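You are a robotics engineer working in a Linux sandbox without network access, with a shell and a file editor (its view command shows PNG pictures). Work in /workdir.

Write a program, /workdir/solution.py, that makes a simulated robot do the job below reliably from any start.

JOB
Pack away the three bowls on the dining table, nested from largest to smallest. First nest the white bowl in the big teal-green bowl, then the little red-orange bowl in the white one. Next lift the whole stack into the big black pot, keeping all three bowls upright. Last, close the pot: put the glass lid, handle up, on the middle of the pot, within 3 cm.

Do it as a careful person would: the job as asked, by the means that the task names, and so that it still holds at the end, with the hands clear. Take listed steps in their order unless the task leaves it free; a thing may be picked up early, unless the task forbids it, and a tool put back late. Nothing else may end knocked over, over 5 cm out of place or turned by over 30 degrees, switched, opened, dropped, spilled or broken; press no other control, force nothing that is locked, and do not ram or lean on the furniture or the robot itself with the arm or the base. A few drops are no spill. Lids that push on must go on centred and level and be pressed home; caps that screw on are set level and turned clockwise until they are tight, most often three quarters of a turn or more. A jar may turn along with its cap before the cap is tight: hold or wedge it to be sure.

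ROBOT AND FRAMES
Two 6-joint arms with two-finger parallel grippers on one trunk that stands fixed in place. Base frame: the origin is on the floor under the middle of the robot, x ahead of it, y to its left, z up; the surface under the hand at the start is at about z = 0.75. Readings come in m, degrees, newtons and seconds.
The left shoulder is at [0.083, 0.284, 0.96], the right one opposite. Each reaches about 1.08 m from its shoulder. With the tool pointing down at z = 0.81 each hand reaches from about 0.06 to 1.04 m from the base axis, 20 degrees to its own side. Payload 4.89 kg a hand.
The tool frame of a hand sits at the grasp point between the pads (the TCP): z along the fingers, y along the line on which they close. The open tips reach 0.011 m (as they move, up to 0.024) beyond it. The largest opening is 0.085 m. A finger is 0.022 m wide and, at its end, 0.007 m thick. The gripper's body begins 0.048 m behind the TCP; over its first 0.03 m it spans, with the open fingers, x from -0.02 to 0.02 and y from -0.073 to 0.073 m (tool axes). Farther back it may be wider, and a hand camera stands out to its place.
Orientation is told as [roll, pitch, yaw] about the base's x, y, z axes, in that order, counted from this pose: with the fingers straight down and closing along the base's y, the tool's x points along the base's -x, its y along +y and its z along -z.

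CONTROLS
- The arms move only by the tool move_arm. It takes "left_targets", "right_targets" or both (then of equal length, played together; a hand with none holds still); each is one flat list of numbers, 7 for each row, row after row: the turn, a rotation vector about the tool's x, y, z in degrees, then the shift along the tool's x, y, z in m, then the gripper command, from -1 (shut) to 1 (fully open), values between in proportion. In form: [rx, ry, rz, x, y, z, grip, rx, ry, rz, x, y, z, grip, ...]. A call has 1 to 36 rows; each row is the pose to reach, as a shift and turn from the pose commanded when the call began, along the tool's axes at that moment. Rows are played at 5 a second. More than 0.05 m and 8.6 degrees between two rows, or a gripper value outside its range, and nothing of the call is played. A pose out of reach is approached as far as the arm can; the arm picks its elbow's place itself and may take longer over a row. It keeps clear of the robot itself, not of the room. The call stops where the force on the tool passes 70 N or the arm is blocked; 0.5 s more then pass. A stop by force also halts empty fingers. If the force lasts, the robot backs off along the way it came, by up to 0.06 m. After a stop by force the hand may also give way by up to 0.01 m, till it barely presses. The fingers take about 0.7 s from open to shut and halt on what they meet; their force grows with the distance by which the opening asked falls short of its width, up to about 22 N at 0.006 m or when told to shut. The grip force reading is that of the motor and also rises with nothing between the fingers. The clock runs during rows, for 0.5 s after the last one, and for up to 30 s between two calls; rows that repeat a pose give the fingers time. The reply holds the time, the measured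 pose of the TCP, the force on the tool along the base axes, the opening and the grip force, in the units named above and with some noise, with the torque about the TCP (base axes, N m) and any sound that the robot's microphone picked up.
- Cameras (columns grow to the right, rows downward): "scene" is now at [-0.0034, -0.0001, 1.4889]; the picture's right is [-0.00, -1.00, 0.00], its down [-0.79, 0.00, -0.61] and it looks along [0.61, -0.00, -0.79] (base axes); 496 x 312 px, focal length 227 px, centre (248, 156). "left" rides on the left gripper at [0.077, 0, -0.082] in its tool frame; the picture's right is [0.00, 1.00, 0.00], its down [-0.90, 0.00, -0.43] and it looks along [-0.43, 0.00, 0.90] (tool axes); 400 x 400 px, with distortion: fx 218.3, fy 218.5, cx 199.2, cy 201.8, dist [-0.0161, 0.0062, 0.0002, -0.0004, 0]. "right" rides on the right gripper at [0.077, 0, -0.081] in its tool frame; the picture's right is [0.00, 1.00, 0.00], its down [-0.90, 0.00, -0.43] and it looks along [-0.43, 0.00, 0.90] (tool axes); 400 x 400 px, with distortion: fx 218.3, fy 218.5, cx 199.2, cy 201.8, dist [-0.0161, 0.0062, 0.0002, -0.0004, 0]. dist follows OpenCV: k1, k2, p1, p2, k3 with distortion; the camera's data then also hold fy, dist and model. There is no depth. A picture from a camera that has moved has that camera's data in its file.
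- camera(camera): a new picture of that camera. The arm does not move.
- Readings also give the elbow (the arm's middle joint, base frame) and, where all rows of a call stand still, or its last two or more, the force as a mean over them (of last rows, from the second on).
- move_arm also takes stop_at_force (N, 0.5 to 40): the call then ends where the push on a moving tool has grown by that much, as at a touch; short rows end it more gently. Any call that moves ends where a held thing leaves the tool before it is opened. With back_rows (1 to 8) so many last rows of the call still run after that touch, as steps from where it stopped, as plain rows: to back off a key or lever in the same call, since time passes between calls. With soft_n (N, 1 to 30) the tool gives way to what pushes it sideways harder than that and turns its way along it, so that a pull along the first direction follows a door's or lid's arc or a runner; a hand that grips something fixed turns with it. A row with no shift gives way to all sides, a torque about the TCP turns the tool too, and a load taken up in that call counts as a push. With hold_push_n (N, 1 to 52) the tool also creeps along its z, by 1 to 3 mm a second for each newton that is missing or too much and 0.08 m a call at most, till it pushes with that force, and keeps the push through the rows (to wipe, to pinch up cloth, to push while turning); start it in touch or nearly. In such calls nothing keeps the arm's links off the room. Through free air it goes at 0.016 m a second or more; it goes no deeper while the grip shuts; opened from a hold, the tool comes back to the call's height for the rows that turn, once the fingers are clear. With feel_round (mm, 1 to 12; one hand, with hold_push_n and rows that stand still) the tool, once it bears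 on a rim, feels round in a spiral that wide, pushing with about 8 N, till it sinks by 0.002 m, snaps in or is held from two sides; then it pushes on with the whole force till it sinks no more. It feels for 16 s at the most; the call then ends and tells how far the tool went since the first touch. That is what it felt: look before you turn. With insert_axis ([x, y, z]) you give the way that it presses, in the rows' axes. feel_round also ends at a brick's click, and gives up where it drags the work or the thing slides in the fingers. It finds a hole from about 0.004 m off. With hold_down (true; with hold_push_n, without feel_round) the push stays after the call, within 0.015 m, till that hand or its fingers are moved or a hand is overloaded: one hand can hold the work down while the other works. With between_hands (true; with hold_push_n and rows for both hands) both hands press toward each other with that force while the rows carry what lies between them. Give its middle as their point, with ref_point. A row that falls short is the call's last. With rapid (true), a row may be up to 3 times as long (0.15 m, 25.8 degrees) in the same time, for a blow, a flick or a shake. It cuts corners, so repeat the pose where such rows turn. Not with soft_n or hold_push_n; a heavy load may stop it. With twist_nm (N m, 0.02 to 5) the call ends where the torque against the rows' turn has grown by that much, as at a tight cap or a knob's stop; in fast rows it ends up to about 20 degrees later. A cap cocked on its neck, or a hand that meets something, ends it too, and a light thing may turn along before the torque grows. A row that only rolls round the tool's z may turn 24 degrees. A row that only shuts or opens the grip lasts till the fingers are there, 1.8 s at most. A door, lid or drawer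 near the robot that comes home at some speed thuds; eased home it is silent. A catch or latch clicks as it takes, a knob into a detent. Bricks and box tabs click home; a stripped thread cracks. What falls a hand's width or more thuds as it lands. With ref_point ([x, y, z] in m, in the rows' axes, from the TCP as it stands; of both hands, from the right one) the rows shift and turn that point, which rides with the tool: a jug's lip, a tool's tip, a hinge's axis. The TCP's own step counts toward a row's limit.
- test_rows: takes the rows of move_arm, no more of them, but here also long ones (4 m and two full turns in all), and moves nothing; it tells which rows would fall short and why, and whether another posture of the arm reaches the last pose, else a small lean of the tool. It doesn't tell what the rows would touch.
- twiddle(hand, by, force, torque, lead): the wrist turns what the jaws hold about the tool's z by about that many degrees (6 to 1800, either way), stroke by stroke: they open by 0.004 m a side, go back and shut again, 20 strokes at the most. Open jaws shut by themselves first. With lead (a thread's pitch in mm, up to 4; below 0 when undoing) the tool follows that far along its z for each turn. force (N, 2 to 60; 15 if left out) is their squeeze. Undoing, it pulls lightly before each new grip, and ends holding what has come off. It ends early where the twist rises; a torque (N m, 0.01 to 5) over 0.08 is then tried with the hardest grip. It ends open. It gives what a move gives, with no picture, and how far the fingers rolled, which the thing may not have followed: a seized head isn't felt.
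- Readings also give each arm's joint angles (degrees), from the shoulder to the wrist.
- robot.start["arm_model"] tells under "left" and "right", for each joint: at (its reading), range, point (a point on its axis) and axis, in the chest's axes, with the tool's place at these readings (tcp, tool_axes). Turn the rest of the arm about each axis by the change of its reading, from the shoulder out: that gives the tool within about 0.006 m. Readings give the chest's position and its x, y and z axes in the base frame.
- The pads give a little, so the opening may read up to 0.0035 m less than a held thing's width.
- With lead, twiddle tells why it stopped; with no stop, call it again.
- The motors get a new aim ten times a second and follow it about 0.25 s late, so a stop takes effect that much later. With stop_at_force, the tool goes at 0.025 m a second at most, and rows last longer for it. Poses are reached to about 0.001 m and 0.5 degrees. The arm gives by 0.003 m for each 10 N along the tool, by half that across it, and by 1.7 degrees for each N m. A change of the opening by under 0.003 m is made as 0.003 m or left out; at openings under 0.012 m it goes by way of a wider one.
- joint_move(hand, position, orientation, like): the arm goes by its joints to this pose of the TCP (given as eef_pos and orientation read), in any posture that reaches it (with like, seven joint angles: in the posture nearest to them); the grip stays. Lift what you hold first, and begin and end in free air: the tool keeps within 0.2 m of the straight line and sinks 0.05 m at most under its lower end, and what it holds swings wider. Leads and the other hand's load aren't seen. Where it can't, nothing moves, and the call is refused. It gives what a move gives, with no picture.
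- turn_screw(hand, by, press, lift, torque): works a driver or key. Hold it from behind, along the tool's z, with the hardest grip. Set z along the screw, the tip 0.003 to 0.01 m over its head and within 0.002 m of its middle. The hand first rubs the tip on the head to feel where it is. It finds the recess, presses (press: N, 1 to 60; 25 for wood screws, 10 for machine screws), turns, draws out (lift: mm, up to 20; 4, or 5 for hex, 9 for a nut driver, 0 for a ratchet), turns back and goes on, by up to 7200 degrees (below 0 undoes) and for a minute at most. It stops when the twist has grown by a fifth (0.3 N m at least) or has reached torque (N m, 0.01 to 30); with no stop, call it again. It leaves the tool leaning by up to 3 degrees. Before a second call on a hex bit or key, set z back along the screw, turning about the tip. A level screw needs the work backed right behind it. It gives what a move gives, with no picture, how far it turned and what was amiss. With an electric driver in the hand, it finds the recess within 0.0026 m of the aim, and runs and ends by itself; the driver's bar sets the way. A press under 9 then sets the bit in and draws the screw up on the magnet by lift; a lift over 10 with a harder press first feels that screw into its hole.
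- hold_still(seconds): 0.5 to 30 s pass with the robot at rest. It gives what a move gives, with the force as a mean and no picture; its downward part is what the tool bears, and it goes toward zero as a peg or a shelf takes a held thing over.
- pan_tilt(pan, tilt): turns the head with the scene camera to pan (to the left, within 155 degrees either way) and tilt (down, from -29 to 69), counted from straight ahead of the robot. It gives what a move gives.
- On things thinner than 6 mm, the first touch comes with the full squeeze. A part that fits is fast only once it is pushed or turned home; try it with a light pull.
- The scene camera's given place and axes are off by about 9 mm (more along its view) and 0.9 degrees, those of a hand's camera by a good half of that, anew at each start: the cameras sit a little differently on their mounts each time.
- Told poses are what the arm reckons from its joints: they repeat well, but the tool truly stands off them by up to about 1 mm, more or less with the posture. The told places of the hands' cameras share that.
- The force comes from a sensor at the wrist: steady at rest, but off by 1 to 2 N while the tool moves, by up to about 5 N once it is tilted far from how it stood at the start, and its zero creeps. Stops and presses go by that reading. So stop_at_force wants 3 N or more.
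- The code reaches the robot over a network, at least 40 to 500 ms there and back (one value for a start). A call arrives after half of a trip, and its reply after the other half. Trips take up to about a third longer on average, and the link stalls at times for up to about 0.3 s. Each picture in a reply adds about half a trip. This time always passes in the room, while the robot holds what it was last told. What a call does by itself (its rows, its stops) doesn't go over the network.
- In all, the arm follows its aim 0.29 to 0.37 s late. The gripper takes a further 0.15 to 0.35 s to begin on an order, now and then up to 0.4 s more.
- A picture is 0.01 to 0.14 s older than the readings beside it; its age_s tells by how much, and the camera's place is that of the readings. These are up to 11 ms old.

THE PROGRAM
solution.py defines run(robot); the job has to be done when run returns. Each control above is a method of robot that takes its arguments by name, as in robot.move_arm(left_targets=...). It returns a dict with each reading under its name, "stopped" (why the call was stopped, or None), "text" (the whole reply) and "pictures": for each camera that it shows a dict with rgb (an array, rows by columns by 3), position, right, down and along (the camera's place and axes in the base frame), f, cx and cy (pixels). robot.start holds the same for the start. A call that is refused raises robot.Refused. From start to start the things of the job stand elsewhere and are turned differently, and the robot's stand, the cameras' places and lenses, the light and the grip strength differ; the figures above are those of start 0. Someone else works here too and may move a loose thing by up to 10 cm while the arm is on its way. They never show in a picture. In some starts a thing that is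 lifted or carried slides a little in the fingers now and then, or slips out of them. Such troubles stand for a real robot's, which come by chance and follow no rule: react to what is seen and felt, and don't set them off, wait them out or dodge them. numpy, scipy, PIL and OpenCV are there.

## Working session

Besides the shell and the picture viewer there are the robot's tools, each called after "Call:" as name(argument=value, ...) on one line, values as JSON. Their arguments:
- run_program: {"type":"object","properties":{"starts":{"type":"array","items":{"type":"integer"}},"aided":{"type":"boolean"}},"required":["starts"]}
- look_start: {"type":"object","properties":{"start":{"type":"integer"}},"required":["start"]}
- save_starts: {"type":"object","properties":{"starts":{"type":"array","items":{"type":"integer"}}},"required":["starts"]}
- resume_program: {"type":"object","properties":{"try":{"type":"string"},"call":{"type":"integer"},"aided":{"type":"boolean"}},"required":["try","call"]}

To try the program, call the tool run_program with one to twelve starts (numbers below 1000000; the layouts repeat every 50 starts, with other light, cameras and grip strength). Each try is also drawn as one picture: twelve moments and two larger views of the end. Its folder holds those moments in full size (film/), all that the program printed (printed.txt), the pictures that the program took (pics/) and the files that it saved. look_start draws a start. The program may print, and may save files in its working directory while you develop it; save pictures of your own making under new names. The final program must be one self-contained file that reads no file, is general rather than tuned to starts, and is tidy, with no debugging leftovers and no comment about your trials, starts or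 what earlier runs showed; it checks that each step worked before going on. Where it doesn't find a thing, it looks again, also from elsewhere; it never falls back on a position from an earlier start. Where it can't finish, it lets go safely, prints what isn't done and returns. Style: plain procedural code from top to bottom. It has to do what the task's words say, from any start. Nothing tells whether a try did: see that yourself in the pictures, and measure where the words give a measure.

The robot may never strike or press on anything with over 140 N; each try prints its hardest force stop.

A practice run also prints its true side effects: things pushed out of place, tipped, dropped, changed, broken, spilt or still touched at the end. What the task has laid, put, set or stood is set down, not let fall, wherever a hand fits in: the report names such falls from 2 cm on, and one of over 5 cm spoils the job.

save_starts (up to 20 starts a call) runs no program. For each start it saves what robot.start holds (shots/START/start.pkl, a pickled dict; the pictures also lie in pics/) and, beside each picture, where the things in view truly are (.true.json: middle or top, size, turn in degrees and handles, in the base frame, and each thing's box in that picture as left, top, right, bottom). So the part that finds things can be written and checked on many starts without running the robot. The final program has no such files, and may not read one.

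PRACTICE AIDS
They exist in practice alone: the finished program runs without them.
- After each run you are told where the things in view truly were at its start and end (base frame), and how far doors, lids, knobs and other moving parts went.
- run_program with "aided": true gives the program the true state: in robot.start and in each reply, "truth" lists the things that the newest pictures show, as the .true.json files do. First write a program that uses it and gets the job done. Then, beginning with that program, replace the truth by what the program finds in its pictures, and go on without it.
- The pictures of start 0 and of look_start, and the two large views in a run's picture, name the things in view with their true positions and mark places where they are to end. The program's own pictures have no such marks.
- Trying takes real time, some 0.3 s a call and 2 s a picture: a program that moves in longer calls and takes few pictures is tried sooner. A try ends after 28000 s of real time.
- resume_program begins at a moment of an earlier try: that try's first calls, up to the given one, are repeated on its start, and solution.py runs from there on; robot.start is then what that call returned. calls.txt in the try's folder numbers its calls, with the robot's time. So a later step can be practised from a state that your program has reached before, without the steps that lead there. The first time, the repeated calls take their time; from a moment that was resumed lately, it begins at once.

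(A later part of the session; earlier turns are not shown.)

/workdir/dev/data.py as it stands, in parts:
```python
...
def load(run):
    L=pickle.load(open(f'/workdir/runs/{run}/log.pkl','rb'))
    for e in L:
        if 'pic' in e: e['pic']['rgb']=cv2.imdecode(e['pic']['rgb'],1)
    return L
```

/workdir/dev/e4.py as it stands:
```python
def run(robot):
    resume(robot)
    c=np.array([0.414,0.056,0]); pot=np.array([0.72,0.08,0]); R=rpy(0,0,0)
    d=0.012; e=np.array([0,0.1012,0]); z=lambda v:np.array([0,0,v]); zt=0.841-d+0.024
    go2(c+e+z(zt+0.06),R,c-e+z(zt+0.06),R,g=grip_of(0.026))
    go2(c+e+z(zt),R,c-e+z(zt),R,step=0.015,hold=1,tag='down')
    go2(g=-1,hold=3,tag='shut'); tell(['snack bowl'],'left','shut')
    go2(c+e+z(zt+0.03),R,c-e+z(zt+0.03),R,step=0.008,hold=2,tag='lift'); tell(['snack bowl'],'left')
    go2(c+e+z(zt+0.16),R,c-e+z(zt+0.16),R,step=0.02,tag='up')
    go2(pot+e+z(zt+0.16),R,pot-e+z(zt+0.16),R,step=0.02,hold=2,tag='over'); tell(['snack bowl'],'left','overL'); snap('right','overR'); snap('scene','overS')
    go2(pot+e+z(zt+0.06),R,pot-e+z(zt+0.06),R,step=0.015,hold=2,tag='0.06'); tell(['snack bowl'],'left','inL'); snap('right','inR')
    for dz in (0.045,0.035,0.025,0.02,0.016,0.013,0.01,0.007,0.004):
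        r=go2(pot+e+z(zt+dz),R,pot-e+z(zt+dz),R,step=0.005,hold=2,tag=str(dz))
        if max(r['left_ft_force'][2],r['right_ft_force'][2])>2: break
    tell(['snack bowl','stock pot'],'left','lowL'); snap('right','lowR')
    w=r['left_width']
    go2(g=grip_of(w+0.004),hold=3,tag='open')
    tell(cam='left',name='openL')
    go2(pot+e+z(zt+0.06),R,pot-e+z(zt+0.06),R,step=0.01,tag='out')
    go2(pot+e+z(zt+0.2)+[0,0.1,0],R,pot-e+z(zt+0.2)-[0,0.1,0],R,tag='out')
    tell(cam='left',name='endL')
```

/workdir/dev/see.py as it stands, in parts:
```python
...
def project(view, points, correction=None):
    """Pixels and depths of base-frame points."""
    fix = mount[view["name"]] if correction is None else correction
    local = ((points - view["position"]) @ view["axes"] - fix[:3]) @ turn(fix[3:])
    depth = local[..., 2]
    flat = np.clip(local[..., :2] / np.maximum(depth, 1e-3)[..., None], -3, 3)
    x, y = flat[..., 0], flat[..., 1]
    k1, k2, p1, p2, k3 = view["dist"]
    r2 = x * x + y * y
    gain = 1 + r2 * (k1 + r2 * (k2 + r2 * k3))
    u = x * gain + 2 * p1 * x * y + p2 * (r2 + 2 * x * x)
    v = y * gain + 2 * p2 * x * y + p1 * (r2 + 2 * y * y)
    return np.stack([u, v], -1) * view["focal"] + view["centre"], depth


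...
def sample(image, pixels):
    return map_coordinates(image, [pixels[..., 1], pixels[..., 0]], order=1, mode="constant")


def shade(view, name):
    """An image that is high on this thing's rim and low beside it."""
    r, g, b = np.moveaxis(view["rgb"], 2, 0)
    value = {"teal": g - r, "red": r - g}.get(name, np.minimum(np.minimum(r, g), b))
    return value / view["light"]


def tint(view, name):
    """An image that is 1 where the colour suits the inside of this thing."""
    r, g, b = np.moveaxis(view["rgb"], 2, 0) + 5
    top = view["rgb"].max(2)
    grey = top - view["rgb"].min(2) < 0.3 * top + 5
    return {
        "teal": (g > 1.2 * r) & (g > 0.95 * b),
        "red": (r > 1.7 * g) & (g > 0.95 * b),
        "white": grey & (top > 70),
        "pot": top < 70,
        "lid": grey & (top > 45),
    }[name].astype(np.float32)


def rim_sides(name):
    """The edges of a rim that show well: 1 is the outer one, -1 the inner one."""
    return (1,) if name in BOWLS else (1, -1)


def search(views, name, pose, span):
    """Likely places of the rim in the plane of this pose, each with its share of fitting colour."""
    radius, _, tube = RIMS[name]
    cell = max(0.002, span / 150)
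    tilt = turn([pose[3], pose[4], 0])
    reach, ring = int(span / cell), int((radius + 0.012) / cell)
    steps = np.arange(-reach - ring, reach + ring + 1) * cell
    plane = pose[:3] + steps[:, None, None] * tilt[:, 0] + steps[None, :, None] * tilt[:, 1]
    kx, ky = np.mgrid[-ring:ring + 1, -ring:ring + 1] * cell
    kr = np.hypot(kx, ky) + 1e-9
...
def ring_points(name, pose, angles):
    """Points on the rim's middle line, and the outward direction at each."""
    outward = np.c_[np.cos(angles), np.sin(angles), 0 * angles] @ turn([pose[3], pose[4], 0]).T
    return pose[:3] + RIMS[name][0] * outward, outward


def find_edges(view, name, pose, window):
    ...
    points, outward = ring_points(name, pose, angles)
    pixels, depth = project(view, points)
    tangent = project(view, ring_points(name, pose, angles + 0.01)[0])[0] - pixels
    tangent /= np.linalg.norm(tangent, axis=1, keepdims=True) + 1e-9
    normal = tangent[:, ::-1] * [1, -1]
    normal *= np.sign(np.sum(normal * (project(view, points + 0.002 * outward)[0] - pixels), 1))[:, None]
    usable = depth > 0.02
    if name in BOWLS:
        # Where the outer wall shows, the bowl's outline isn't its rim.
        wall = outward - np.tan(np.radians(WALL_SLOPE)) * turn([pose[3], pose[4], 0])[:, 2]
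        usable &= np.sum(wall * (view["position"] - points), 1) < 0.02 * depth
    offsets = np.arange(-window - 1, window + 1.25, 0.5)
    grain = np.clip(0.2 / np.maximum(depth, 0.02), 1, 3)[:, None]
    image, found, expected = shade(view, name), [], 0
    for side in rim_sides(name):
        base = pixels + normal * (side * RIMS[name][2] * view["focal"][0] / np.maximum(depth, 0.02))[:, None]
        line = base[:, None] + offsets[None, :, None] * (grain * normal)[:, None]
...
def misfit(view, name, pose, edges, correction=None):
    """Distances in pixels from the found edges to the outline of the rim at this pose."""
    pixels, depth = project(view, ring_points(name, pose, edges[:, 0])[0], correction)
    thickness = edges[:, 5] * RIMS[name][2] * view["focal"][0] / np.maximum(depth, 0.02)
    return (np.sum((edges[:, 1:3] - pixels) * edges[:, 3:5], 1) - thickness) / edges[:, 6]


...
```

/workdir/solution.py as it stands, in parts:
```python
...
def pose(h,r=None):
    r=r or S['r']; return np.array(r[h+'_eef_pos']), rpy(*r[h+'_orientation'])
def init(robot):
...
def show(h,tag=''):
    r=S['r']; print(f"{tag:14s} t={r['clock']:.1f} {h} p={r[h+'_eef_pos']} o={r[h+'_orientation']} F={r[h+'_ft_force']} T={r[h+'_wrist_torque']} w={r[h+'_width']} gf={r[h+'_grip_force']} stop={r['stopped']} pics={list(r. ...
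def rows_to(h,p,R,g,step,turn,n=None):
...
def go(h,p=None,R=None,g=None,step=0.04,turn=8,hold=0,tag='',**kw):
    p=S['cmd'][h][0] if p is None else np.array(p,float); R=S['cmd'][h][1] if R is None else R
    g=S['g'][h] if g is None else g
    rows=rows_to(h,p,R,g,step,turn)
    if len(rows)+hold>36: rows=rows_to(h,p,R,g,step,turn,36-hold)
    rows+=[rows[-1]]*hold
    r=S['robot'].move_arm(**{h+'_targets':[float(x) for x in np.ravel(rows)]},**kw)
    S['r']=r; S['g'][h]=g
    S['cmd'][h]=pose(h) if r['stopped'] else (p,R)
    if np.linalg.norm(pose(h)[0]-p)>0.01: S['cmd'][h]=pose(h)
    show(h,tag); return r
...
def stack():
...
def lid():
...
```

View /workdir/v/a.png

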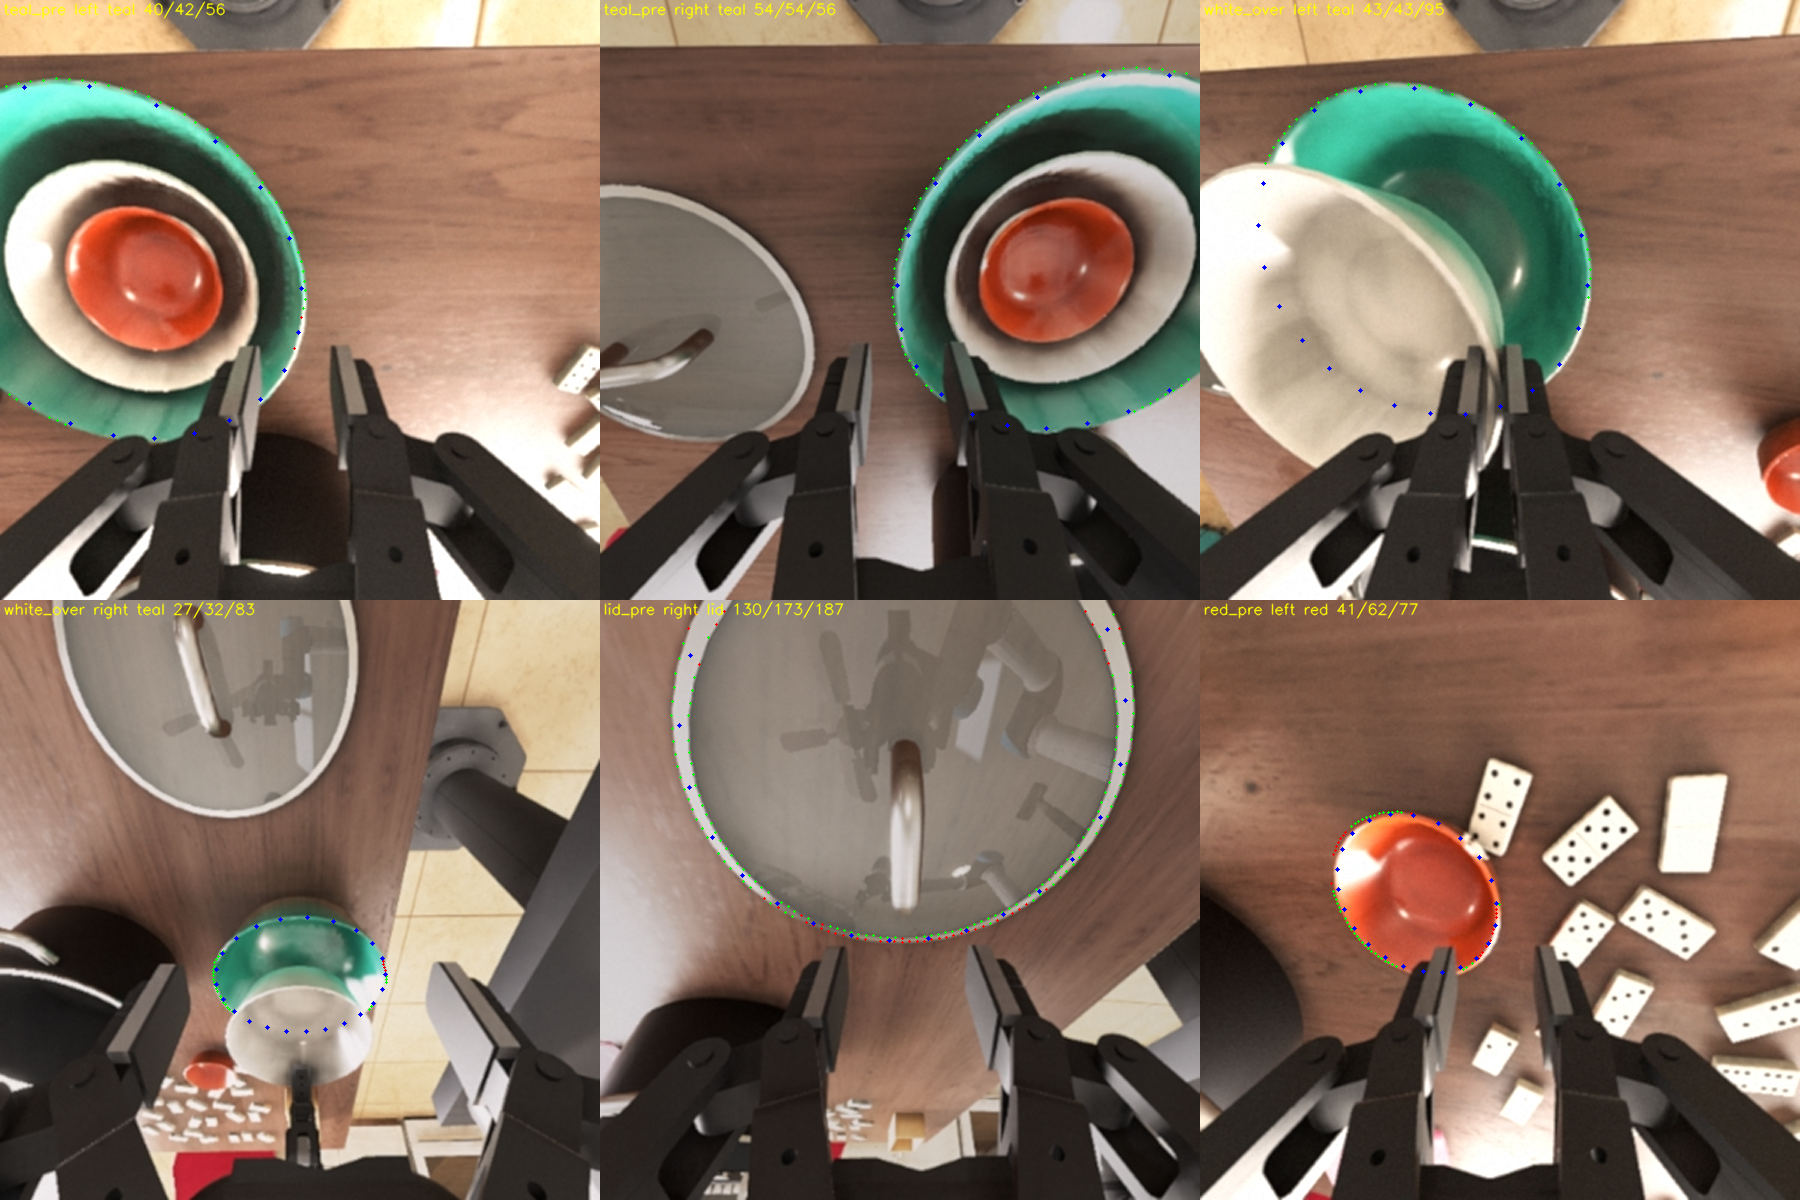

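```bash
cd /workdir; cut -c1-200 runs/006_start4/printed.txt | head -120; python3 -c "
import pickle
s=pickle.load(open('shots/0/start.pkl','rb'))
for h in ('left','right'):
    m=s['arm_model'][h]
    print(m if not isinstance(m,dict) else {k:v for k,v in m.items()})
"
```

```text
every row is in reach
               t=3.3 left p=[0.34, 0.3839, 0.9841] o=[-0.1, -0.1, -80.1] F=[0.0, 0.2, -0.2] T=[0.01, -0.02, -0.01] w=0.0852 gf=0.1 stop=None pics=[]
               t=3.3 right p=[0.404, -0.2749, 1.0067] o=[-0.1, 0.0, -69.8] F=[-0.2, -0.2, -0.2] T=[0.02, -0.03, 0.02] w=0.0852 gf=0.1 stop=None pics=[]
               t=8.8 left p=[0.3399, 0.384, 0.9842] o=[0.0, -0.2, 79.9] F=[0.4, -0.3, -0.3] T=[0.05, 0.0, -0.02] w=0.0852 gf=0.0 stop=None pics=[]
               t=8.8 right p=[0.404, -0.2745, 1.0069] o=[0.0, -0.1, 90.2] F=[0.6, 0.2, -0.2] T=[-0.02, 0.1, 0.0] w=0.0852 gf=0.1 stop=None pics=[]
               t=12.4 left p=[0.3404, 0.384, 0.9338] o=[0.0, 0.2, -0.2] F=[0.3, -0.3, 0.2] T=[0.03, -0.01, -0.03] w=0.0852 gf=0.0 stop=None pics=[]
               t=12.4 right p=[0.4037, -0.2745, 0.9466] o=[0.3, 0.2, 10.1] F=[-0.3, 0.2, 1.1] T=[-0.04, -0.05, 0.01] w=0.0852 gf=0.1 stop=None pics=[]
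               t=16.1 right p=[0.3717, -0.1451, 1.0408] o=[-0.1, -10.1, 90.1] F=[0.2, -1.8, 0.2] T=[0.24, 0.02, 0.01] w=0.0852 gf=0.0 stop=None pics=[]
               t=18.3 left p=[0.3404, 0.384, 0.9339] o=[0.0, 0.2, -0.2] F=[0.1, -0.2, 0.1] T=[0.02, -0.02, -0.01] w=0.03 gf=0.1 stop=None pics=[]
               t=20.2 left p=[0.3397, 0.4721, 0.8767] o=[-14.0, -0.2, 0.0] F=[0.7, -0.6, -0.5] T=[0.08, 0.05, -0.08] w=0.03 gf=0.1 stop=None pics=[]
down           t=22.4 left p=[0.3405, 0.4572, 0.8185] o=[-13.9, -0.1, 0.0] F=[0.6, -0.5, -0.7] T=[0.05, 0.07, -0.08] w=0.03 gf=0.1 stop=None pics=[]
shut           t=24.2 left p=[0.3407, 0.4569, 0.819] o=[-14.6, -0.1, 0.0] F=[1.2, -2.2, 1.4] T=[-0.35, 0.12, -0.07] w=0.0069 gf=24.8 stop=None pics=[]
lift           t=26.2 left p=[0.3402, 0.4575, 0.8489] o=[-13.6, -0.1, 0.0] F=[0.3, -0.2, -4.0] T=[0.21, 0.0, -0.04] w=0.0063 gf=25.1 stop=None pics=[]
      CHANGE white_lift white [0.339, 0.387, 0.808] yaw -32.0 tilt 4 [0.768, 0.847]
up             t=28.3 left p=[0.3397, 0.4576, 0.9335] o=[-13.8, -0.1, 0.0] F=[0.5, -0.6, -4.0] T=[0.3, 0.05, -0.06] w=0.0063 gf=24.8 stop=None pics=[]
over           t=32.1 left p=[0.3716, 0.1482, 0.9341] o=[-10.2, 0.0, -0.1] F=[0.5, 0.4, -3.7] T=[0.14, 0.03, -0.04] w=0.0063 gf=24.6 stop=None pics=[]
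      CHANGE white_over white [0.371, 0.08, 0.889] yaw -32.0 tilt 7 [0.843, 0.934]
near           t=34.7 left p=[0.3722, 0.1483, 0.8459] o=[-10.2, 0.0, -0.1] F=[0.8, 0.1, -2.7] T=[0.2, 0.05, -0.03] w=0.0063 gf=25.6 stop=None pics=[]
      CHANGE white_near white [0.371, 0.08, 0.8] yaw -32.0 tilt 7 [0.755, 0.846]
set            t=37.0 left p=[0.3723, 0.1487, 0.837] o=[-10.5, 0.0, -0.1] F=[0.6, -0.9, -2.0] T=[0.07, 0.02, -0.05] w=0.0063 gf=24.5 stop=stopped in row 6 (left hand): the force on the tool changed by
      CHANGE white_set white [0.371, 0.08, 0.793] yaw -32.0 tilt 6 [0.75, 0.836]
open           t=38.6 left p=[0.3723, 0.1487, 0.8369] o=[-10.0, 0.1, -0.1] F=[0.6, 0.5, -1.4] T=[0.03, 0.03, -0.05] w=0.0159 gf=0.3 stop=None pics=[]
out            t=40.2 left p=[0.372, 0.1566, 0.8857] o=[-10.1, 0.1, 0.0] F=[0.2, -0.2, -0.9] T=[0.01, -0.01, -0.05] w=0.0159 gf=0.1 stop=None pics=[]
               t=42.0 left p=[0.3717, 0.0778, 1.0009] o=[0.3, -0.1, 0.0] F=[0.5, -0.1, -0.7] T=[0.04, 0.03, -0.04] w=0.03 gf=0.0 stop=None pics=[]
      CHANGE white_check white [0.371, 0.082, 0.789] yaw -32.0 tilt 0 [0.757, 0.822]
               t=45.5 left p=[0.5593, 0.3696, 0.9156] o=[0.3, 0.0, 0.0] F=[0.4, -0.8, -0.2] T=[0.1, 0.02, -0.01] w=0.03 gf=0.1 stop=None pics=[]
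               t=47.3 left p=[0.5596, 0.4334, 0.8638] o=[-13.4, 0.0, -0.1] F=[0.5, -0.8, -0.7] T=[0.12, 0.01, -0.06] w=0.03 gf=0.1 stop=None pics=[]
down           t=49.3 left p=[0.5593, 0.4194, 0.8046] o=[-13.4, 0.0, -0.1] F=[0.3, -0.1, -0.3] T=[0.04, 0.01, -0.05] w=0.03 gf=0.0 stop=None pics=[]
shut           t=51.1 left p=[0.5592, 0.4194, 0.8051] o=[-13.7, 0.0, -0.1] F=[0.6, -0.9, 1.3] T=[-0.11, 0.06, -0.05] w=0.0063 gf=25.3 stop=None pics=[]
lift           t=53.1 left p=[0.5589, 0.4196, 0.8348] o=[-13.3, 0.0, -0.1] F=[0.9, -0.4, -1.9] T=[0.12, 0.09, -0.07] w=0.0063 gf=24.3 stop=None pics=[]
      CHANGE red_lift red [0.559, 0.372, 0.799] yaw 88.0 tilt 4 [0.775, 0.824]
up             t=55.2 left p=[0.5592, 0.4186, 0.9199] o=[-13.3, 0.0, -0.1] F=[0.0, -0.4, -2.6] T=[0.09, -0.04, -0.05] w=0.0063 gf=24.5 stop=None pics=[]
over           t=59.2 left p=[0.371, 0.1247, 0.9155] o=[-9.5, -0.1, 0.1] F=[0.6, -0.1, -2.2] T=[0.06, 0.05, -0.04] w=0.0063 gf=24.4 stop=None pics=[]
      CHANGE red_over red [0.371, 0.079, 0.877] yaw 88.0 tilt 8 [0.849, 0.905]
near           t=61.9 left p=[0.3709, 0.1252, 0.8347] o=[-9.5, -0.1, 0.1] F=[1.2, -0.5, -1.4] T=[0.16, 0.15, -0.05] w=0.0063 gf=24.3 stop=None pics=[]
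      CHANGE red_near red [0.371, 0.08, 0.796] yaw 88.0 tilt 8 [0.768, 0.824]
set            t=64.1 left p=[0.3711, 0.1256, 0.8262] o=[-9.8, -0.1, 0.1] F=[0.8, -0.5, -1.0] T=[0.15, 0.05, -0.04] w=0.0063 gf=24.6 stop=stopped in row 6 (left hand): the force on the tool changed by
      CHANGE red_set red [0.371, 0.08, 0.788] yaw 88.0 tilt 7 [0.761, 0.816]
open           t=65.7 left p=[0.3712, 0.1256, 0.8263] o=[-9.3, 0.0, 0.1] F=[0.6, 0.0, -0.6] T=[0.09, 0.03, -0.04] w=0.0159 gf=0.0 stop=None pics=[]
out            t=67.3 left p=[0.3707, 0.1338, 0.8753] o=[-9.3, -0.1, 0.1] F=[0.5, -0.3, -1.0] T=[0.05, 0.03, -0.04] w=0.0159 gf=0.1 stop=None pics=[]
               t=69.1 left p=[0.3712, 0.0784, 1.0015] o=[0.2, 0.0, 0.2] F=[0.0, -0.1, -0.5] T=[0.03, -0.02, -0.03] w=0.03 gf=0.1 stop=None pics=[]
      CHANGE red_check red [0.371, 0.081, 0.785] yaw 88.0 tilt 0 [0.764, 0.807]
               t=73.2 left p=[0.3721, 0.1784, 0.924] o=[0.2, 0.2, 0.2] F=[0.4, -0.4, 0.0] T=[0.07, 0.01, -0.02] w=0.0267 gf=0.1 stop=None pics=[]
               t=73.2 right p=[0.3717, -0.0191, 0.9239] o=[0.0, -0.1, 0.1] F=[-0.4, -0.4, 1.5] T=[0.04, -0.06, 0.02] w=0.0279 gf=0.0 stop=None pics=[]
down           t=75.6 left p=[0.3714, 0.1785, 0.8491] o=[0.2, 0.2, 0.2] F=[0.6, -0.1, 0.2] T=[0.03, 0.03, 0.01] w=0.0267 gf=0.0 stop=None pics=[]
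down           t=75.6 right p=[0.3721, -0.0189, 0.8488] o=[0.0, -0.1, 0.1] F=[0.3, 0.3, 0.8] T=[-0.05, 0.04, 0.01] w=0.0279 gf=0.1 stop=None pics=[]
shut           t=77.7 left p=[0.3726, 0.1795, 0.8493] o=[-0.3, 0.2, 0.9] F=[2.4, 1.1, 0.0] T=[-0.23, 0.03, 0.34] w=0.0105 gf=25.1 stop=None pics=[]
shut           t=77.7 right p=[0.3712, -0.0193, 0.8487] o=[0.5, -0.1, 0.8] F=[-2.7, -3.1, 1.5] T=[0.29, 0.07, 0.36] w=0.0105 gf=24.6 stop=None pics=[]
lift           t=79.7 left p=[0.3724, 0.18, 0.8726] o=[-0.4, 0.3, 0.9] F=[3.4, 1.3, -5.0] T=[-0.3, 0.0, 0.36] w=0.0105 gf=24.9 stop=None pics=[]
lift           t=79.7 right p=[0.3703, -0.0188, 0.8718] o=[0.5, 0.0, 0.8] F=[-3.3, -1.4, -4.4] T=[0.29, -0.03, 0.34] w=0.0105 gf=25.5 stop=None pics=[]
      CHANGE teal_lift white [0.371, 0.083, 0.812] yaw -33.0 tilt 0 [0.78, 0.845]
      CHANGE teal_lift teal [0.372, 0.08, 0.818] yaw 146.0 tilt 0 [0.773, 0.864]
      CHANGE teal_lift red [0.371, 0.081, 0.808] yaw 87.0 tilt 0 [0.787, 0.83]
up             t=82.5 left p=[0.3727, 0.1791, 0.9996] o=[-0.3, 0.3, 1.0] F=[4.7, 3.0, -5.6] T=[-0.26, 0.11, 0.36] w=0.0099 gf=24.9 stop=None pics=[]
up             t=82.5 right p=[0.3702, -0.0195, 0.9982] o=[0.5, 0.0, 0.9] F=[-3.7, -3.6, -5.1] T=[0.4, -0.03, 0.39] w=0.0105 gf=24.7 stop=None pics=[]
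      CHANGE teal_up white [0.371, 0.083, 0.939] yaw -33.0 tilt 0 [0.906, 0.972]
      CHANGE teal_up teal [0.372, 0.08, 0.945] yaw 146.0 tilt 0 [0.899, 0.991]
      CHANGE teal_up red [0.371, 0.081, 0.935] yaw 87.0 tilt 0 [0.913, 0.957]
over           t=86.6 left p=[0.6707, 0.1795, 0.9982] o=[-0.2, -0.1, 0.8] F=[4.5, 3.3, -5.4] T=[-0.3, -0.1, 0.41] w=0.0105 gf=24.6 stop=None pics=[]
over           t=86.6 right p=[0.6683, -0.0192, 0.9984] o=[0.5, 0.2, 0.9] F=[-5.0, -4.2, -3.9] T=[0.44, -0.02, 0.47] w=0.0099 gf=24.8 stop=None pics=[]
      CHANGE teal_over white [0.669, 0.083, 0.939] yaw -33.0 tilt 0 [0.906, 0.971]
      CHANGE teal_over teal [0.67, 0.08, 0.945] yaw 146.0 tilt 0 [0.899, 0.991]
      CHANGE teal_over red [0.669, 0.081, 0.935] yaw 87.0 tilt 0 [0.913, 0.956]
near           t=89.4 left p=[0.6707, 0.1794, 0.9152] o=[-0.3, 0.0, 0.8] F=[4.6, 2.4, -5.1] T=[-0.22, -0.03, 0.44] w=0.0105 gf=24.7 stop=None pics=[]
near           t=89.4 right p=[0.6678, -0.0194, 0.9159] o=[0.4, 0.2, 0.9] F=[-4.9, -2.8, -4.2] T=[0.31, -0.04, 0.43] w=0.0099 gf=24.2 stop=None pics=[]
      CHANGE teal_near white [0.669, 0.082, 0.856] yaw -33.0 tilt 0 [0.823, 0.889]
      CHANGE teal_near teal [0.669, 0.08, 0.862] yaw 146.0 tilt 0 [0.815, 0.908]
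      CHANGE teal_near red [0.669, 0.08, 0.852] yaw 87.0 tilt 0 [0.83, 0.873]
set            t=93.7 left p=[0.6715, 0.1799, 0.8663] o=[-0.1, -0.3, 1.0] F=[4.7, 0.5, 0.6] T=[-0.02, -0.04, 0.37] w=0.0099 gf=24.9 stop=stopped in row 15 (left hand): the force on the tool changed by
set            t=93.7 right p=[0.6684, -0.0186, 0.866] o=[0.4, -0.1, 1.1] F=[-4.0, -1.1, 1.9] T=[-0.04, 0.03, 0.45] w=0.0099 gf=24.7 stop=stopped in row 15 (left hand): the force on the tool changed b
      CHANGE teal_set white [0.67, 0.083, 0.806] yaw -33.0 tilt 0 [0.773, 0.839]
      CHANGE teal_set teal [0.67, 0.081, 0.812] yaw 146.0 tilt 0 [0.766, 0.859]
      CHANGE teal_set red [0.67, 0.081, 0.802] yaw 87.0 tilt 0 [0.781, 0.824]
open           t=96.4 left p=[0.6713, 0.1794, 0.8674] o=[-0.2, -0.2, 1.7] F=[-0.6, -2.4, 2.0] T=[0.11, -0.01, 0.0] w=0.0147 gf=0.1 stop=None pics=[]
open           t=96.4 right p=[0.6681, -0.0181, 0.8673] o=[0.6, -0.2, 1.6] F=[0.8, 2.9, 2.8] T=[-0.14, 0.04, 0.02] w=0.0147 gf=0.1 stop=None pics=[]
out            t=98.2 left p=[0.67, 0.1784, 0.9264] o=[0.2, -0.2, 0.2] F=[0.4, -0.3, -0.4] T=[0.07, 0.01, -0.04] w=0.0153 gf=0.1 stop=None pics=[]
out            t=98.2 right p=[0.6697, -0.0183, 0.9258] o=[0.1, -0.3, 0.1] F=[0.5, 0.0, -0.3] T=[-0.01, 0.07, 0.0] w=0.0153 gf=0.1 stop=None pics=[]
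      CHANGE teal_out white [0.67, 0.084, 0.794] yaw -34.0 tilt 0 [0.762, 0.827]
      CHANGE teal_out teal [0.671, 0.079, 0.8] yaw 145.0 tilt 0 [0.755, 0.846]
      CHANGE teal_out red [0.67, 0.082, 0.79] yaw 86.0 tilt 0 [0.769, 0.812]
               t=100.3 left p=[0.6224, 0.2781, 1.0275] o=[0.3, 0.0, 0.1] F=[0.3, 0.0, -0.3] T=[0.02, -0.01, -0.04] w=0.0852 gf=0.0 stop=None pics=[]
               t=100.3 right p=[0.618, -0.1166, 1.0268] o=[0.4, -0.1, 0.1] F=[-0.1, -0.6, -0.1] T=[0.09, 0.0, -0.01] w=0.0852 gf=0.0 stop=None pics=[]
               t=102.7 left p=[0.5137, 0.2677, 1.0834] o=[-0.2, -9.6, -50.9] F=[0.9, -0.2, 0.4] T=[0.07, 0.1, -0.07] w=0.0852 gf=0.0 stop=None pics=[]
               t=102.7 right p=[0.4007, -0.2689, 0.9731] o=[-0.4, 0.1, -0.9] F=[0.3, 0.1, 0.1] T=[-0.01, 0.03, 0.02] w=0.0852 gf=0.0 stop=None pics=[]
               t=106.8 right p=[0.4009, -0.2777, 0.8859] o=[0.0, -19.6, 88.9] F=[0.3, -2.0, 1.3] T=[0.19, 0.04, 0.03] w=0.0453 gf=0.0 stop=None pics=[]
down           t=109.0 right p=[0.4003, -0.2781, 0.8157] o=[0.1, -19.6, 88.9] F=[0.5, -2.1, 1.0] T=[0.23, 0.06, 0.03] w=0.0453 gf=0.1 stop=None pics=[]
shut           t=111.5 right p=[0.4009, -0.2782, 0.816] o=[0.0, -19.6, 89.1] F=[-0.4, -3.3, 2.0] T=[0.52, 0.03, 0.19] w=0.0156 gf=24.3 stop=None pics=[]
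lift           t=113.5 right p=[0.4005, -0.2777, 0.8462] o=[0.0, -19.6, 88.9] F=[0.2, -2.1, -4.3] T=[0.26, 0.03, -0.02] w=0.0156 gf=24.9 stop=None pics=[]
      CHANGE lid_lift lid [0.401, -0.275, 0.813] yaw -91.0 tilt 0 [0.78, 0.847]
up             t=115.7 right p=[0.4001, -0.277, 0.9758] o=[0.1, -19.6, 88.9] F=[0.9, -1.4, -3.7] T=[0.14, 0.13, 0.02] w=0.0156 gf=24.6 stop=None pics=[]
over           t=120.5 right p=[0.6668, 0.0767, 0.9736] o=[-0.4, -20.0, 34.2] F=[1.1, -1.3, -4.9] T=[0.16, 0.12, 0.1] w=0.0156 gf=24.6 stop=None pics=[]
      CHANGE lid_over lid [0.67, 0.078, 0.941] yaw -146.0 tilt 1 [0.906, 0.976]
set            t=124.0 right p=[0.6672, 0.0762, 0.9482] o=[-0.3, -19.9, 34.2] F=[1.4, -0.9, -2.5] T=[0.02, 0.33, 0.1] w=0.0156 gf=24.8 stop=stopped in row 12 (right hand): the force on the tool change
      CHANGE lid_set lid [0.67, 0.078, 0.916] yaw -146.0 tilt 0 [0.882, 0.949]
open           t=125.8 right p=[0.6673, 0.0762, 0.9482] o=[-0.4, -20.0, 34.2] F=[1.3, -1.3, 0.1] T=[0.16, 0.17, 0.11] w=0.0453 gf=0.0 stop=None pics=[]
out            t=127.8 right p=[0.6366, 0.057, 1.0485] o=[-0.4, -20.0, 34.2] F=[1.2, -0.5, -0.3] T=[0.08, 0.12, 0.06] w=0.0453 gf=0.1 stop=None pics=[]
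               t=131.4 left p=[0.5138, 0.2674, 1.0833] o=[-0.2, -9.6, -50.9] F=[0.4, -0.6, -0.2] T=[0.09, 0.03, -0.02] w=0.0852 gf=0.0 stop=None pics=[]
               t=131.4 right p=[0.4987, -0.249, 1.1506] o=[0.1, 0.1, -0.1] F=[-0.4, -0.2, 0.4] T=[0.03, -0.03, 0.02] w=0.0453 gf=0.1 stop=None pics=[]
               t=133.8 left p=[0.608, 0.0785, 1.0698] o=[0.3, 0.5, -0.8] F=[0.1, 0.5, -0.5] T=[-0.08, -0.02, -0.03] w=0.0852 gf=0.1 stop=None pics=[]
{'at': [-9.75, -9.57, 0.0, 110.96, 101.39, 89.99, -9.75], 'range': [[-170.0, 170.0], [-95.0, 112.0], [0.0, 0.0], [2.0, 164.0], [-66.0, 273.0], [-170.0, 170.0], [-175.0, 175.0]], 'point': [[0.06, 0.42, 0.0], [0.0834, 0.284, 0.0], [0.0834, 0.284, 0.0], [-0.0084, 0.4011, 0.4191], [0.3703, 0.4662, 0.3416], [0.3918, 0.3411, 0.3416], [0.4903, 0.358, 0.2416]], 'axis': [[0.0, 0.0, -1.0], [-0.1694, 0.9855, 0.0], [0.0, 0.0, 0.0], [-0.1694, 0.9855, 0.0], [0.1694, -0.9855, 0.0], [0.9855, 0.1694, -0.0001], [0.0001, 0.0002, 1.0]], 'slides': [False, False, False, False, False, False, False], 'tcp': [0.4903, 0.358, 0.0996], 'tool_axes': [[-1.0, 0.0, 0.0001], [0.0, 1.0, -0.0002], [-0.0001, -0.0002, -1.0]]}
{'at': [15.12, 16.1, 0.0, 80.72, 96.77, 89.88, 15.38], 'range': [[-170.0, 170.0], [-95.0, 112.0], [0.0, 0.0], [2.0, 164.0], [-66.0, 273.0], [-170.0, 170.0], [-175.0, 175.0]], 'point': [[0.06, -0.42, 0.0], [0.024, -0.2868, 0.0], [0.024, -0.2868, 0.0], [0.1719, -0.3825, 0.4083], [0.5477, -0.281, 0.3618], [0.5146, -0.1584, 0.3618], [0.611, -0.1322, 0.2617]], 'axis': [[0.0, 0.0, 1.0], [-0.2608, 0.9654, 0.0], [0.0, 0.0, 0.0], [-0.2608, 0.9654, 0.0], [0.2608, -0.9654, 0.0], [-0.9654, -0.2608, 0.0009], [-0.0014, 0.0018, -1.0]], 'slides': [False, False, False, False, False, False, False], 'tcp': [0.6108, -0.1319, 0.1197], 'tool_axes': [[-1.0, 0.0045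, 0.0015], [0.0045, 1.0, 0.0017], [-0.0014, 0.0018, -1.0]]}
```

```bash
cd /workdir; grep -n -A12 -B4 "held thing" runs/006_start14/printed.txt | cut -c1-330 | head -60; cat runs/006_start14/calls.txt | tail -50 | cut -c1-200 | head -30; grep -n "CHANGE lid" runs/006_start1/printed.txt; ls runs/006_start14 runs/006_start14/film
```

```text
86-down           t=103.6 right p=[0.7322, -0.3109, 0.8187] o=[0.0, -19.0, 96.3] F=[-0.5, 0.2, 0.3] T=[-0.04, -0.09, -0.03] w=0.0447 gf=0.1 stop=None pics=[]
87-shut           t=105.9 right p=[0.7321, -0.3108, 0.8193] o=[0.0, -19.0, 96.5] F=[-0.7, -0.4, 1.8] T=[-0.05, -0.16, 0.11] w=0.0159 gf=39.4 stop=None pics=[]
88-lift           t=107.8 right p=[0.7326, -0.3101, 0.8488] o=[0.0, -19.0, 96.3] F=[-0.6, 0.0, -4.8] T=[0.0, -0.11, -0.05] w=0.0159 gf=39.7 stop=None pics=[]
89-      CHANGE lid_lift lid [0.732, -0.303, 0.813] yaw -83.0 tilt 0 [0.779, 0.846]
90:up             t=109.2 right p=[0.7319, -0.3089, 0.9258] o=[-0.2, -18.9, 96.3] F=[-0.9, 0.1, -0.4] T=[0.02, -0.13, -0.08] w=0.0 gf=27.8 stop=stopped in row 4 (right hand): the held thing left the tool; the commanded pose is now the measured one pics=[]
91-open           t=110.7 right p=[0.7321, -0.309, 0.9255] o=[0.0, -19.0, 96.3] F=[-0.3, -0.2, -0.1] T=[0.05, -0.06, -0.03] w=0.0455 gf=0.0 stop=None pics=[]
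92-out            t=112.6 right p=[0.7014, -0.3296, 1.0255] o=[0.0, -19.0, 96.2] F=[-0.3, 0.1, -0.4] T=[0.01, -0.05, -0.05] w=0.0452 gf=0.1 stop=None pics=[]
93-      CHANGE lid_out lid [0.733, -0.302, 0.783] yaw -85.0 tilt 0 [0.75, 0.817]
94-               t=114.8 right p=[0.7331, -0.3099, 0.884] o=[0.1, -19.9, 94.9] F=[-0.2, -0.3, 0.2] T=[0.04, -0.06, -0.02] w=0.0452 gf=0.2 stop=None pics=[]
95-down           t=116.8 right p=[0.734, -0.3099, 0.8142] o=[0.0, -19.9, 94.9] F=[-0.5, -0.2, 0.3] T=[0.01, -0.06, -0.03] w=0.0452 gf=0.1 stop=None pics=[]
96-shut           t=118.5 right p=[0.7339, -0.3099, 0.8144] o=[0.0, -19.9, 95.0] F=[-0.6, -1.1, 0.1] T=[0.25, -0.07, -0.08] w=0.0157 gf=40.2 stop=None pics=[]
97-lift           t=120.3 right p=[0.7332, -0.3094, 0.8442] o=[0.0, -19.9, 94.9] F=[-0.5, -0.2, -5.0] T=[0.03, -0.08, -0.05] w=0.0157 gf=40.6 stop=None pics=[]
98-      CHANGE lid_lift lid [0.733, -0.301, 0.813] yaw -85.0 tilt 0 [0.779, 0.846]
99-up             t=122.4 right p=[0.734, -0.3096, 0.9742] o=[0.1, -19.9, 94.9] F=[-0.5, -0.1, -5.0] T=[0.01, -0.09, -0.07] w=0.0157 gf=39.9 stop=None pics=[]
100-over           t=126.3 right p=[0.7638, 0.0256, 0.9745] o=[0.0, -19.9, 34.8] F=[-0.7, 0.5, -4.2] T=[-0.06, -0.08, -0.04] w=0.0157 gf=39.2 stop=None pics=[]
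101-      CHANGE lid_over lid [0.771, 0.03, 0.943] yaw -145.0 tilt 0 [0.91, 0.977]
102-set            t=129.7 right p=[0.764, 0.0255, 0.9466] o=[0.0, -20.0, 34.8] F=[-0.6, 0.7, -2.1] T=[-0.06, -0.23, -0.05] w=0.0157 gf=39.3 stop=stopped in row 13 (right hand): the force on the tool changed by as much as was asked; the commanded pose now lies on the row's line, as far along as the tool got pics=[]
79 82.8 s camera
80 85.2 s move_arm
81 85.3 s camera
82 85.4 s camera
83 89.2 s move_arm
84 89.3 s camera
85 89.4 s camera
86 91.6 s move_arm
87 93.5 s move_arm
88 93.6 s camera
89 93.8 s camera
90 95.3 s move_arm
91 97.6 s move_arm
92 97.7 s camera
93 97.9 s camera
94 98.0 s camera
95 101.6 s move_arm
96 101.7 s camera
97 103.6 s move_arm
98 103.7 s camera
99 105.9 s move_arm
100 107.8 s move_arm
101 107.9 s camera
102 109.2 s move_arm
103 110.7 s move_arm
104 112.6 s move_arm
105 112.7 s camera
106 112.8 s camera
107 113.0 s camera
108 114.8 s move_arm
87:      CHANGE lid_down lid [0.632, -0.313, 0.783] yaw 99.0 tilt 0 [0.75, 0.817]
96:      CHANGE lid_lift lid [0.633, -0.313, 0.813] yaw 99.0 tilt 0 [0.779, 0.846]
99:      CHANGE lid_over lid [0.789, 0.054, 0.941] yaw 35.0 tilt 0 [0.907, 0.975]
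101:      CHANGE lid_set lid [0.79, 0.054, 0.916] yaw 35.0 tilt 0 [0.882, 0.949]
runs/006_start14:
calls.txt
film
film.png
log.pkl
pics
printed.txt
solution.py

runs/006_start14/film:
00_0s.png
01_9s.png
02_26s.png
03_39s.png
04_44s.png
05_63s.png
06_72s.png
07_92s.png
08_98s.png
09_109s.png
10_130s.png
11_139s.png
```

```bash
cd /workdir; cat > dev/core.py <<'EOF'
"""Nests three bowls, lifts the stack into the pot and closes the pot with its lid.

Every thing is found by its round rim. The left hand moves the single bowls, both
hands lift the stack by opposite sides of its rim, and the right hand moves the lid.

A rim's pose is (x, y, z, tilt about x, tilt about y) in metres and radians.
A hand's pose is (x, y, z, roll, pitch, yaw) in metres and degrees.
"""

import cv2
import numpy as np
from scipy.ndimage import map_coordinates
from scipy.optimize import least_squares
from scipy.signal import fftconvolve
from scipy.spatial.transform import Rotation

UP = np.array([0.0, 0.0, 1.0])
TABLE = 0.75

# Each rim: its radius, its height over the thing's foot, and half its thickness.
RIMS = {
    "teal": (0.103, 0.0894, 0.002),
    "white": (0.0731, 0.0633, 0.002),
    "red": (0.0478, 0.0415, 0.002),
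    "pot": (0.1275, 0.134, 0.0035),
    "lid": (0.1254, 0.0038, 0.0036),
}
BOWLS = ("teal", "white", "red")
WALL_SLOPE = 14.0
BOWL_FLOOR = 0.007
POT_FLOOR = 0.005
POT_HEIGHT = 0.132

HANDS = ("left", "right")
ARM_BASE = {"left": np.array([0.06, 0.42, 0.0]), "right": np.array([0.06, -0.42, 0.0])}
PARKED = {"left": np.array([0.45, 0.52, 1.1, 0, 0, 0]), "right": np.array([0.45, -0.52, 1.1, 0, 0, 0])}
WIDE = 0.085
FINGER_TIP = 0.024
CLEAR_HEIGHT = 0.93
VIEW_HEIGHT = {"teal": 1.0, "white": 0.95, "red": 0.93, "pot": 1.07, "lid": 1.05}

# How far a rim's height and tilt may be off what is expected.
KNOWN = (0.001, 0.005)
LOOSE = (0.008, 0.05)
ATTEMPTS = 6

link = {}
readings = {}
opening = {"left": WIDE, "right": WIDE}
attitude = {}
mount = {"left": np.zeros(6), "right": np.zeros(6), "scene": np.zeros(6)}
place = {}
load = {}


# ---------------------------------------------------------------- geometry

def turn(vector):
    return Rotation.from_rotvec(vector).as_matrix()


def bearing(degrees):
    return np.array([np.cos(np.radians(degrees)), np.sin(np.radians(degrees)), 0.0])


def heading(vector):
    return np.degrees(np.arctan2(vector[1], vector[0]))


def way(start, goal):
    """The level vector from one pose to another."""
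    return np.r_[goal[:2] - start[:2], 0.0]


def distance(start, goal):
    return np.linalg.norm(way(start, goal))


def moved(pose, offset):
    return np.r_[pose[:3] + offset, pose[3:]]


def tool_axes(angles):
    return Rotation.from_euler("xyz", angles, degrees=True).as_matrix() * [-1, 1, -1]


def tool_pose(tips, axes):
    """The hand's pose that has these axes and its shut fingertips at this point."""
    return np.r_[tips - FINGER_TIP * axes[:, 2], Rotation.from_matrix(axes * [-1, 1, -1]).as_euler("xyz", degrees=True)]


def rim_axes(pose):
    return turn([pose[3], pose[4], 0])


def tilt(pose):
    return np.degrees(np.hypot(pose[3], pose[4]))


def standing(name, point, height=0.0):
    """The rim's pose when the thing stands upright at this point, so high over the table."""
    return np.array([point[0], point[1], TABLE + height + RIMS[name][1], 0.0, 0.0])


def foot_height(name):
    return place[name][2] - RIMS[name][1] - TABLE


def ring_points(name, pose, angles):
    """Points on the rim's middle line, and the outward direction at each."""
    outward = np.c_[np.cos(angles), np.sin(angles), 0 * angles] @ rim_axes(pose).T
    return pose[:3] + RIMS[name][0] * outward, outward


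# ---------------------------------------------------------------- moving the hands

def tool(hand):
    return np.r_[readings[hand + "_eef_pos"], readings[hand + "_orientation"]]


def holds(hand):
    return opening[hand] == 0 and readings[hand + "_width"] > 0.0015


def targets(paths):
    """The rows for each hand's path; a path begins with the pose that the hand has."""
    arguments = {}
    for hand, (start, *poses) in paths.items():
        axes, rows = tool_axes(start[3:]), []
        for pose in poses:
            spin = Rotation.from_matrix(axes.T @ tool_axes(pose[3:])).as_rotvec(degrees=True)
            rows += [*spin, *(pose[:3] - start[:3]) @ axes, 2 * opening[hand] / WIDE - 1]
        arguments[hand + "_targets"] = [float(value) for value in rows]
    return arguments


def in_reach(routes):
    paths = {hand: [tool(hand), *route] for hand, route in routes.items()}
    return "every row is in reach" in link["robot"].test_rows(**targets(paths))["text"]


def follow(lines, step, **options):
    """Takes each hand along its straight line. False if the move was stopped."""
    count = max(max(np.linalg.norm((goal - start)[:3]) / step, np.linalg.norm((goal - start)[3:]) / 7.5)
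                for start, goal in lines.values())
    count = int(np.clip(np.ceil(count), 1, 35))
    paths = {hand: [*np.linspace(start, goal, count + 1), goal] for hand, (start, goal) in lines.items()}
    readings.update(link["robot"].move_arm(**targets(paths), **options))
    attitude.update({hand: goal[3:] for hand, (_, goal) in lines.items()})
    return not readings["stopped"]


def move(goals, step=0.04, **options):
    return follow({hand: (tool(hand), goal) for hand, goal in goals.items()}, step, **options)


def shift(hands, offset, step, angles=None, **options):
    """Moves the hands all alike, so that they don't strain what they hold between them."""
    lines = {hand: (np.r_[0, 0, 0, attitude[hand]], np.r_[offset, attitude[hand] if angles is None else angles])
             for hand in hands}
    return follow(lines, step, **options)


def travel(goals):
    """Takes empty hands up, across and down to their goals."""
    tops = {hand: np.r_[goal[:2], max(goal[2], CLEAR_HEIGHT), goal[3:]] for hand, goal in goals.items()}
    low = {hand: moved(tool(hand), (top[2] - tool(hand)[2]) * UP)
           for hand, top in tops.items() if tool(hand)[2] < top[2] - 0.02}
    if low:
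        move(low)
    move(tops)
    if any(goal[2] < CLEAR_HEIGHT for goal in goals.values()):
        move(goals, 0.02)


def park(hands):
    goals = {hand: PARKED[hand] for hand in hands if not holds(hand) and distance(tool(hand), PARKED[hand]) > 0.02}
    if goals:
        travel(goals)


def grip(hands, width):
    opening.update({hand: width for hand in hands})
    readings.update(link["robot"].move_arm(**targets({hand: [tool(hand)] * 2 for hand in hands})))


# ---------------------------------------------------------------- pictures

def project(view, points, correction=None):
    """Pixels and depths of base-frame points."""
    fix = mount[view["camera"]] if correction is None else correction
    local = ((points - view["position"]) @ view["axes"] - fix[:3]) @ turn(fix[3:])
    depth = local[..., 2]
    flat = np.clip(local[..., :2] / np.maximum(depth, 1e-3)[..., None], -3, 3)
    x, y = flat[..., 0], flat[..., 1]
    k1, k2, p1, p2, k3 = view["dist"]
    r2 = x * x + y * y
    gain = 1 + r2 * (k1 + r2 * (k2 + r2 * k3))
    u = x * gain + 2 * p1 * x * y + p2 * (r2 + 2 * x * x)
    v = y * gain + 2 * p2 * x * y + p1 * (r2 + 2 * y * y)
    return np.stack([u, v], -1) * view["focal"] + view["centre"], depth


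def gripper_blocks(hand):
    """Corner points of convex blocks that together cover a gripper."""
    pose, half = tool(hand), max(readings[hand + "_width"], 0) / 2
    tip = FINGER_TIP - 0.013 * (2 * half / WIDE) ** 2.5
    blocks = [[(x, y, z) for x in (-0.02, 0.02) for y in (-0.04, 0.04) for z in (-0.07, -0.048)]]
    for side in (-1, 1):
        finger = [(half, tip), (half + 0.013, tip), (half, tip - 0.045), (half + 0.013, tip - 0.045)]
        knuckle = [(half, tip - 0.044), (half + 0.03, tip - 0.044), (0.005, -0.07), (0.075, -0.07)]
        blocks.append([(x, side * y, z) for x in (-0.012, 0.012) for y, z in finger])
        blocks.append([(x, side * y, z) for x in (-0.02, 0.02) for y, z in knuckle])
    return [pose[:3] + np.array(block) @ tool_axes(pose[3:]).T for block in blocks]


def blanked(view, blocks):
    """The view without what these convex blocks hide."""
    hidden = np.zeros(view["clear"].shape, np.uint8)
    for block in blocks:
        pixels, depth = project(view, block)
        if depth.min() > 0.005:
            cv2.fillConvexPoly(hidden, cv2.convexHull(pixels.astype(np.int32)), 1)
    return {**view, "clear": view["clear"] * (1 - cv2.dilate(hidden, np.ones((7, 7), np.uint8)))}


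def past_load(views):
    """The views without the parts that a held bowl hides."""
    name = load["name"]
    if name not in BOWLS:
        return views
    rim, outward = ring_points(name, place[name], np.linspace(0, 2 * np.pi, 36))
    radius, height, _ = RIMS[name]
    belly = rim - 0.25 * radius * outward - 0.7 * height * rim_axes(place[name])[:, 2]
    return [blanked(view, [np.vstack([rim + 0.002 * outward, belly])]) for view in views]


def make_view(camera, picture):
    rgb = cv2.GaussianBlur(picture["rgb"].astype(np.float32), (0, 0), 0.7)
    view = {
        "camera": camera,
        "rgb": rgb,
        "light": cv2.GaussianBlur(rgb.mean(2), (0, 0), 8) + 30,
        "clear": np.pad(np.ones((rgb.shape[0] - 8, rgb.shape[1] - 8), np.float32), 4),
        "position": np.array(picture["position"], float),
        "axes": np.array([picture["right"], picture["down"], picture["along"]], float).T,
        "focal": np.array([picture["f"], picture.get("fy", picture["f"])], float),
        "centre": np.array([picture["cx"], picture["cy"]], float),
        "dist": picture.get("dist", np.zeros(5)),
    }
    return blanked(view, gripper_blocks("left") + gripper_blocks("right"))


def photograph(cameras):
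    return [make_view(camera, link["robot"].camera(camera=camera)["pictures"][camera]) for camera in cameras]


def sample(image, pixels):
    return map_coordinates(image, [pixels[..., 1], pixels[..., 0]], order=1, mode="constant")


def shade(view, name):
    """An image that is high on this thing's rim and low beside it."""
    r, g, b = np.moveaxis(view["rgb"], 2, 0)
    return {"teal": g - r, "red": r - g}.get(name, view["rgb"].min(2)) / view["light"]


def tint(view, name):
    """An image that is 1 where the colour suits the inside of this thing."""
    r, g, b = np.moveaxis(view["rgb"], 2, 0) + 5
    top = view["rgb"].max(2)
    grey = top - view["rgb"].min(2) < 0.3 * top + 5
    return {
        "teal": (g > 1.2 * r) & (g > 0.95 * b),
        "white": grey & (top > 70),
        "red": (r > 1.7 * g) & (g > 0.95 * b),
        "pot": top < 70,
        "lid": grey & (top > 45),
    }[name].astype(np.float32)


# ---------------------------------------------------------------- fitting rims

def rim_sides(name):
    """The edges of a rim that show well: 1 is the outer one, -1 the inner one."""
    return (1,) if name in BOWLS else (1, -1)


def search(views, name, pose, span):
    """Likely places of the rim in the plane of this pose, each with its share of fitting colour."""
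    radius, _, tube = RIMS[name]
    cell = max(0.002, span / 150)
    axes = rim_axes(pose)
    reach, ring = int(span / cell), int((radius + 0.012) / cell)
    steps = np.arange(-reach - ring, reach + ring + 1) * cell
    plane = pose[:3] + steps[:, None, None] * axes[:, 0] + steps[None, :, None] * axes[:, 1]
    kx, ky = np.mgrid[-ring:ring + 1, -ring:ring + 1] * cell
    kr = np.hypot(kx, ky) + 1e-9
    inside = ((kr > 0.6 * radius) & (kr < 0.95 * radius)).astype(float)
    edges, colour, seen = 0, 0, 1e-3
    for view in views:
        pixels, depth = project(view, plane)
        clear = sample(view["clear"], pixels) * (depth > 0.02)
        dv, du = [sample(slope, pixels) for slope in np.gradient(shade(view, name))]
        gx, gy = [du * step[..., 0] + dv * step[..., 1] for step in np.gradient(pixels, axis=(0, 1))]
        strength = du ** 2 + dv ** 2
        weight = clear * strength / (strength + 0.04 ** 2) / (np.hypot(gx, gy) + 1e-9)
        pixel = np.linalg.norm(view["position"] - pose[:3]) / view["focal"][0]
        half = tube if name in BOWLS else max(tube, cell, pixel)
        for side in rim_sides(name):
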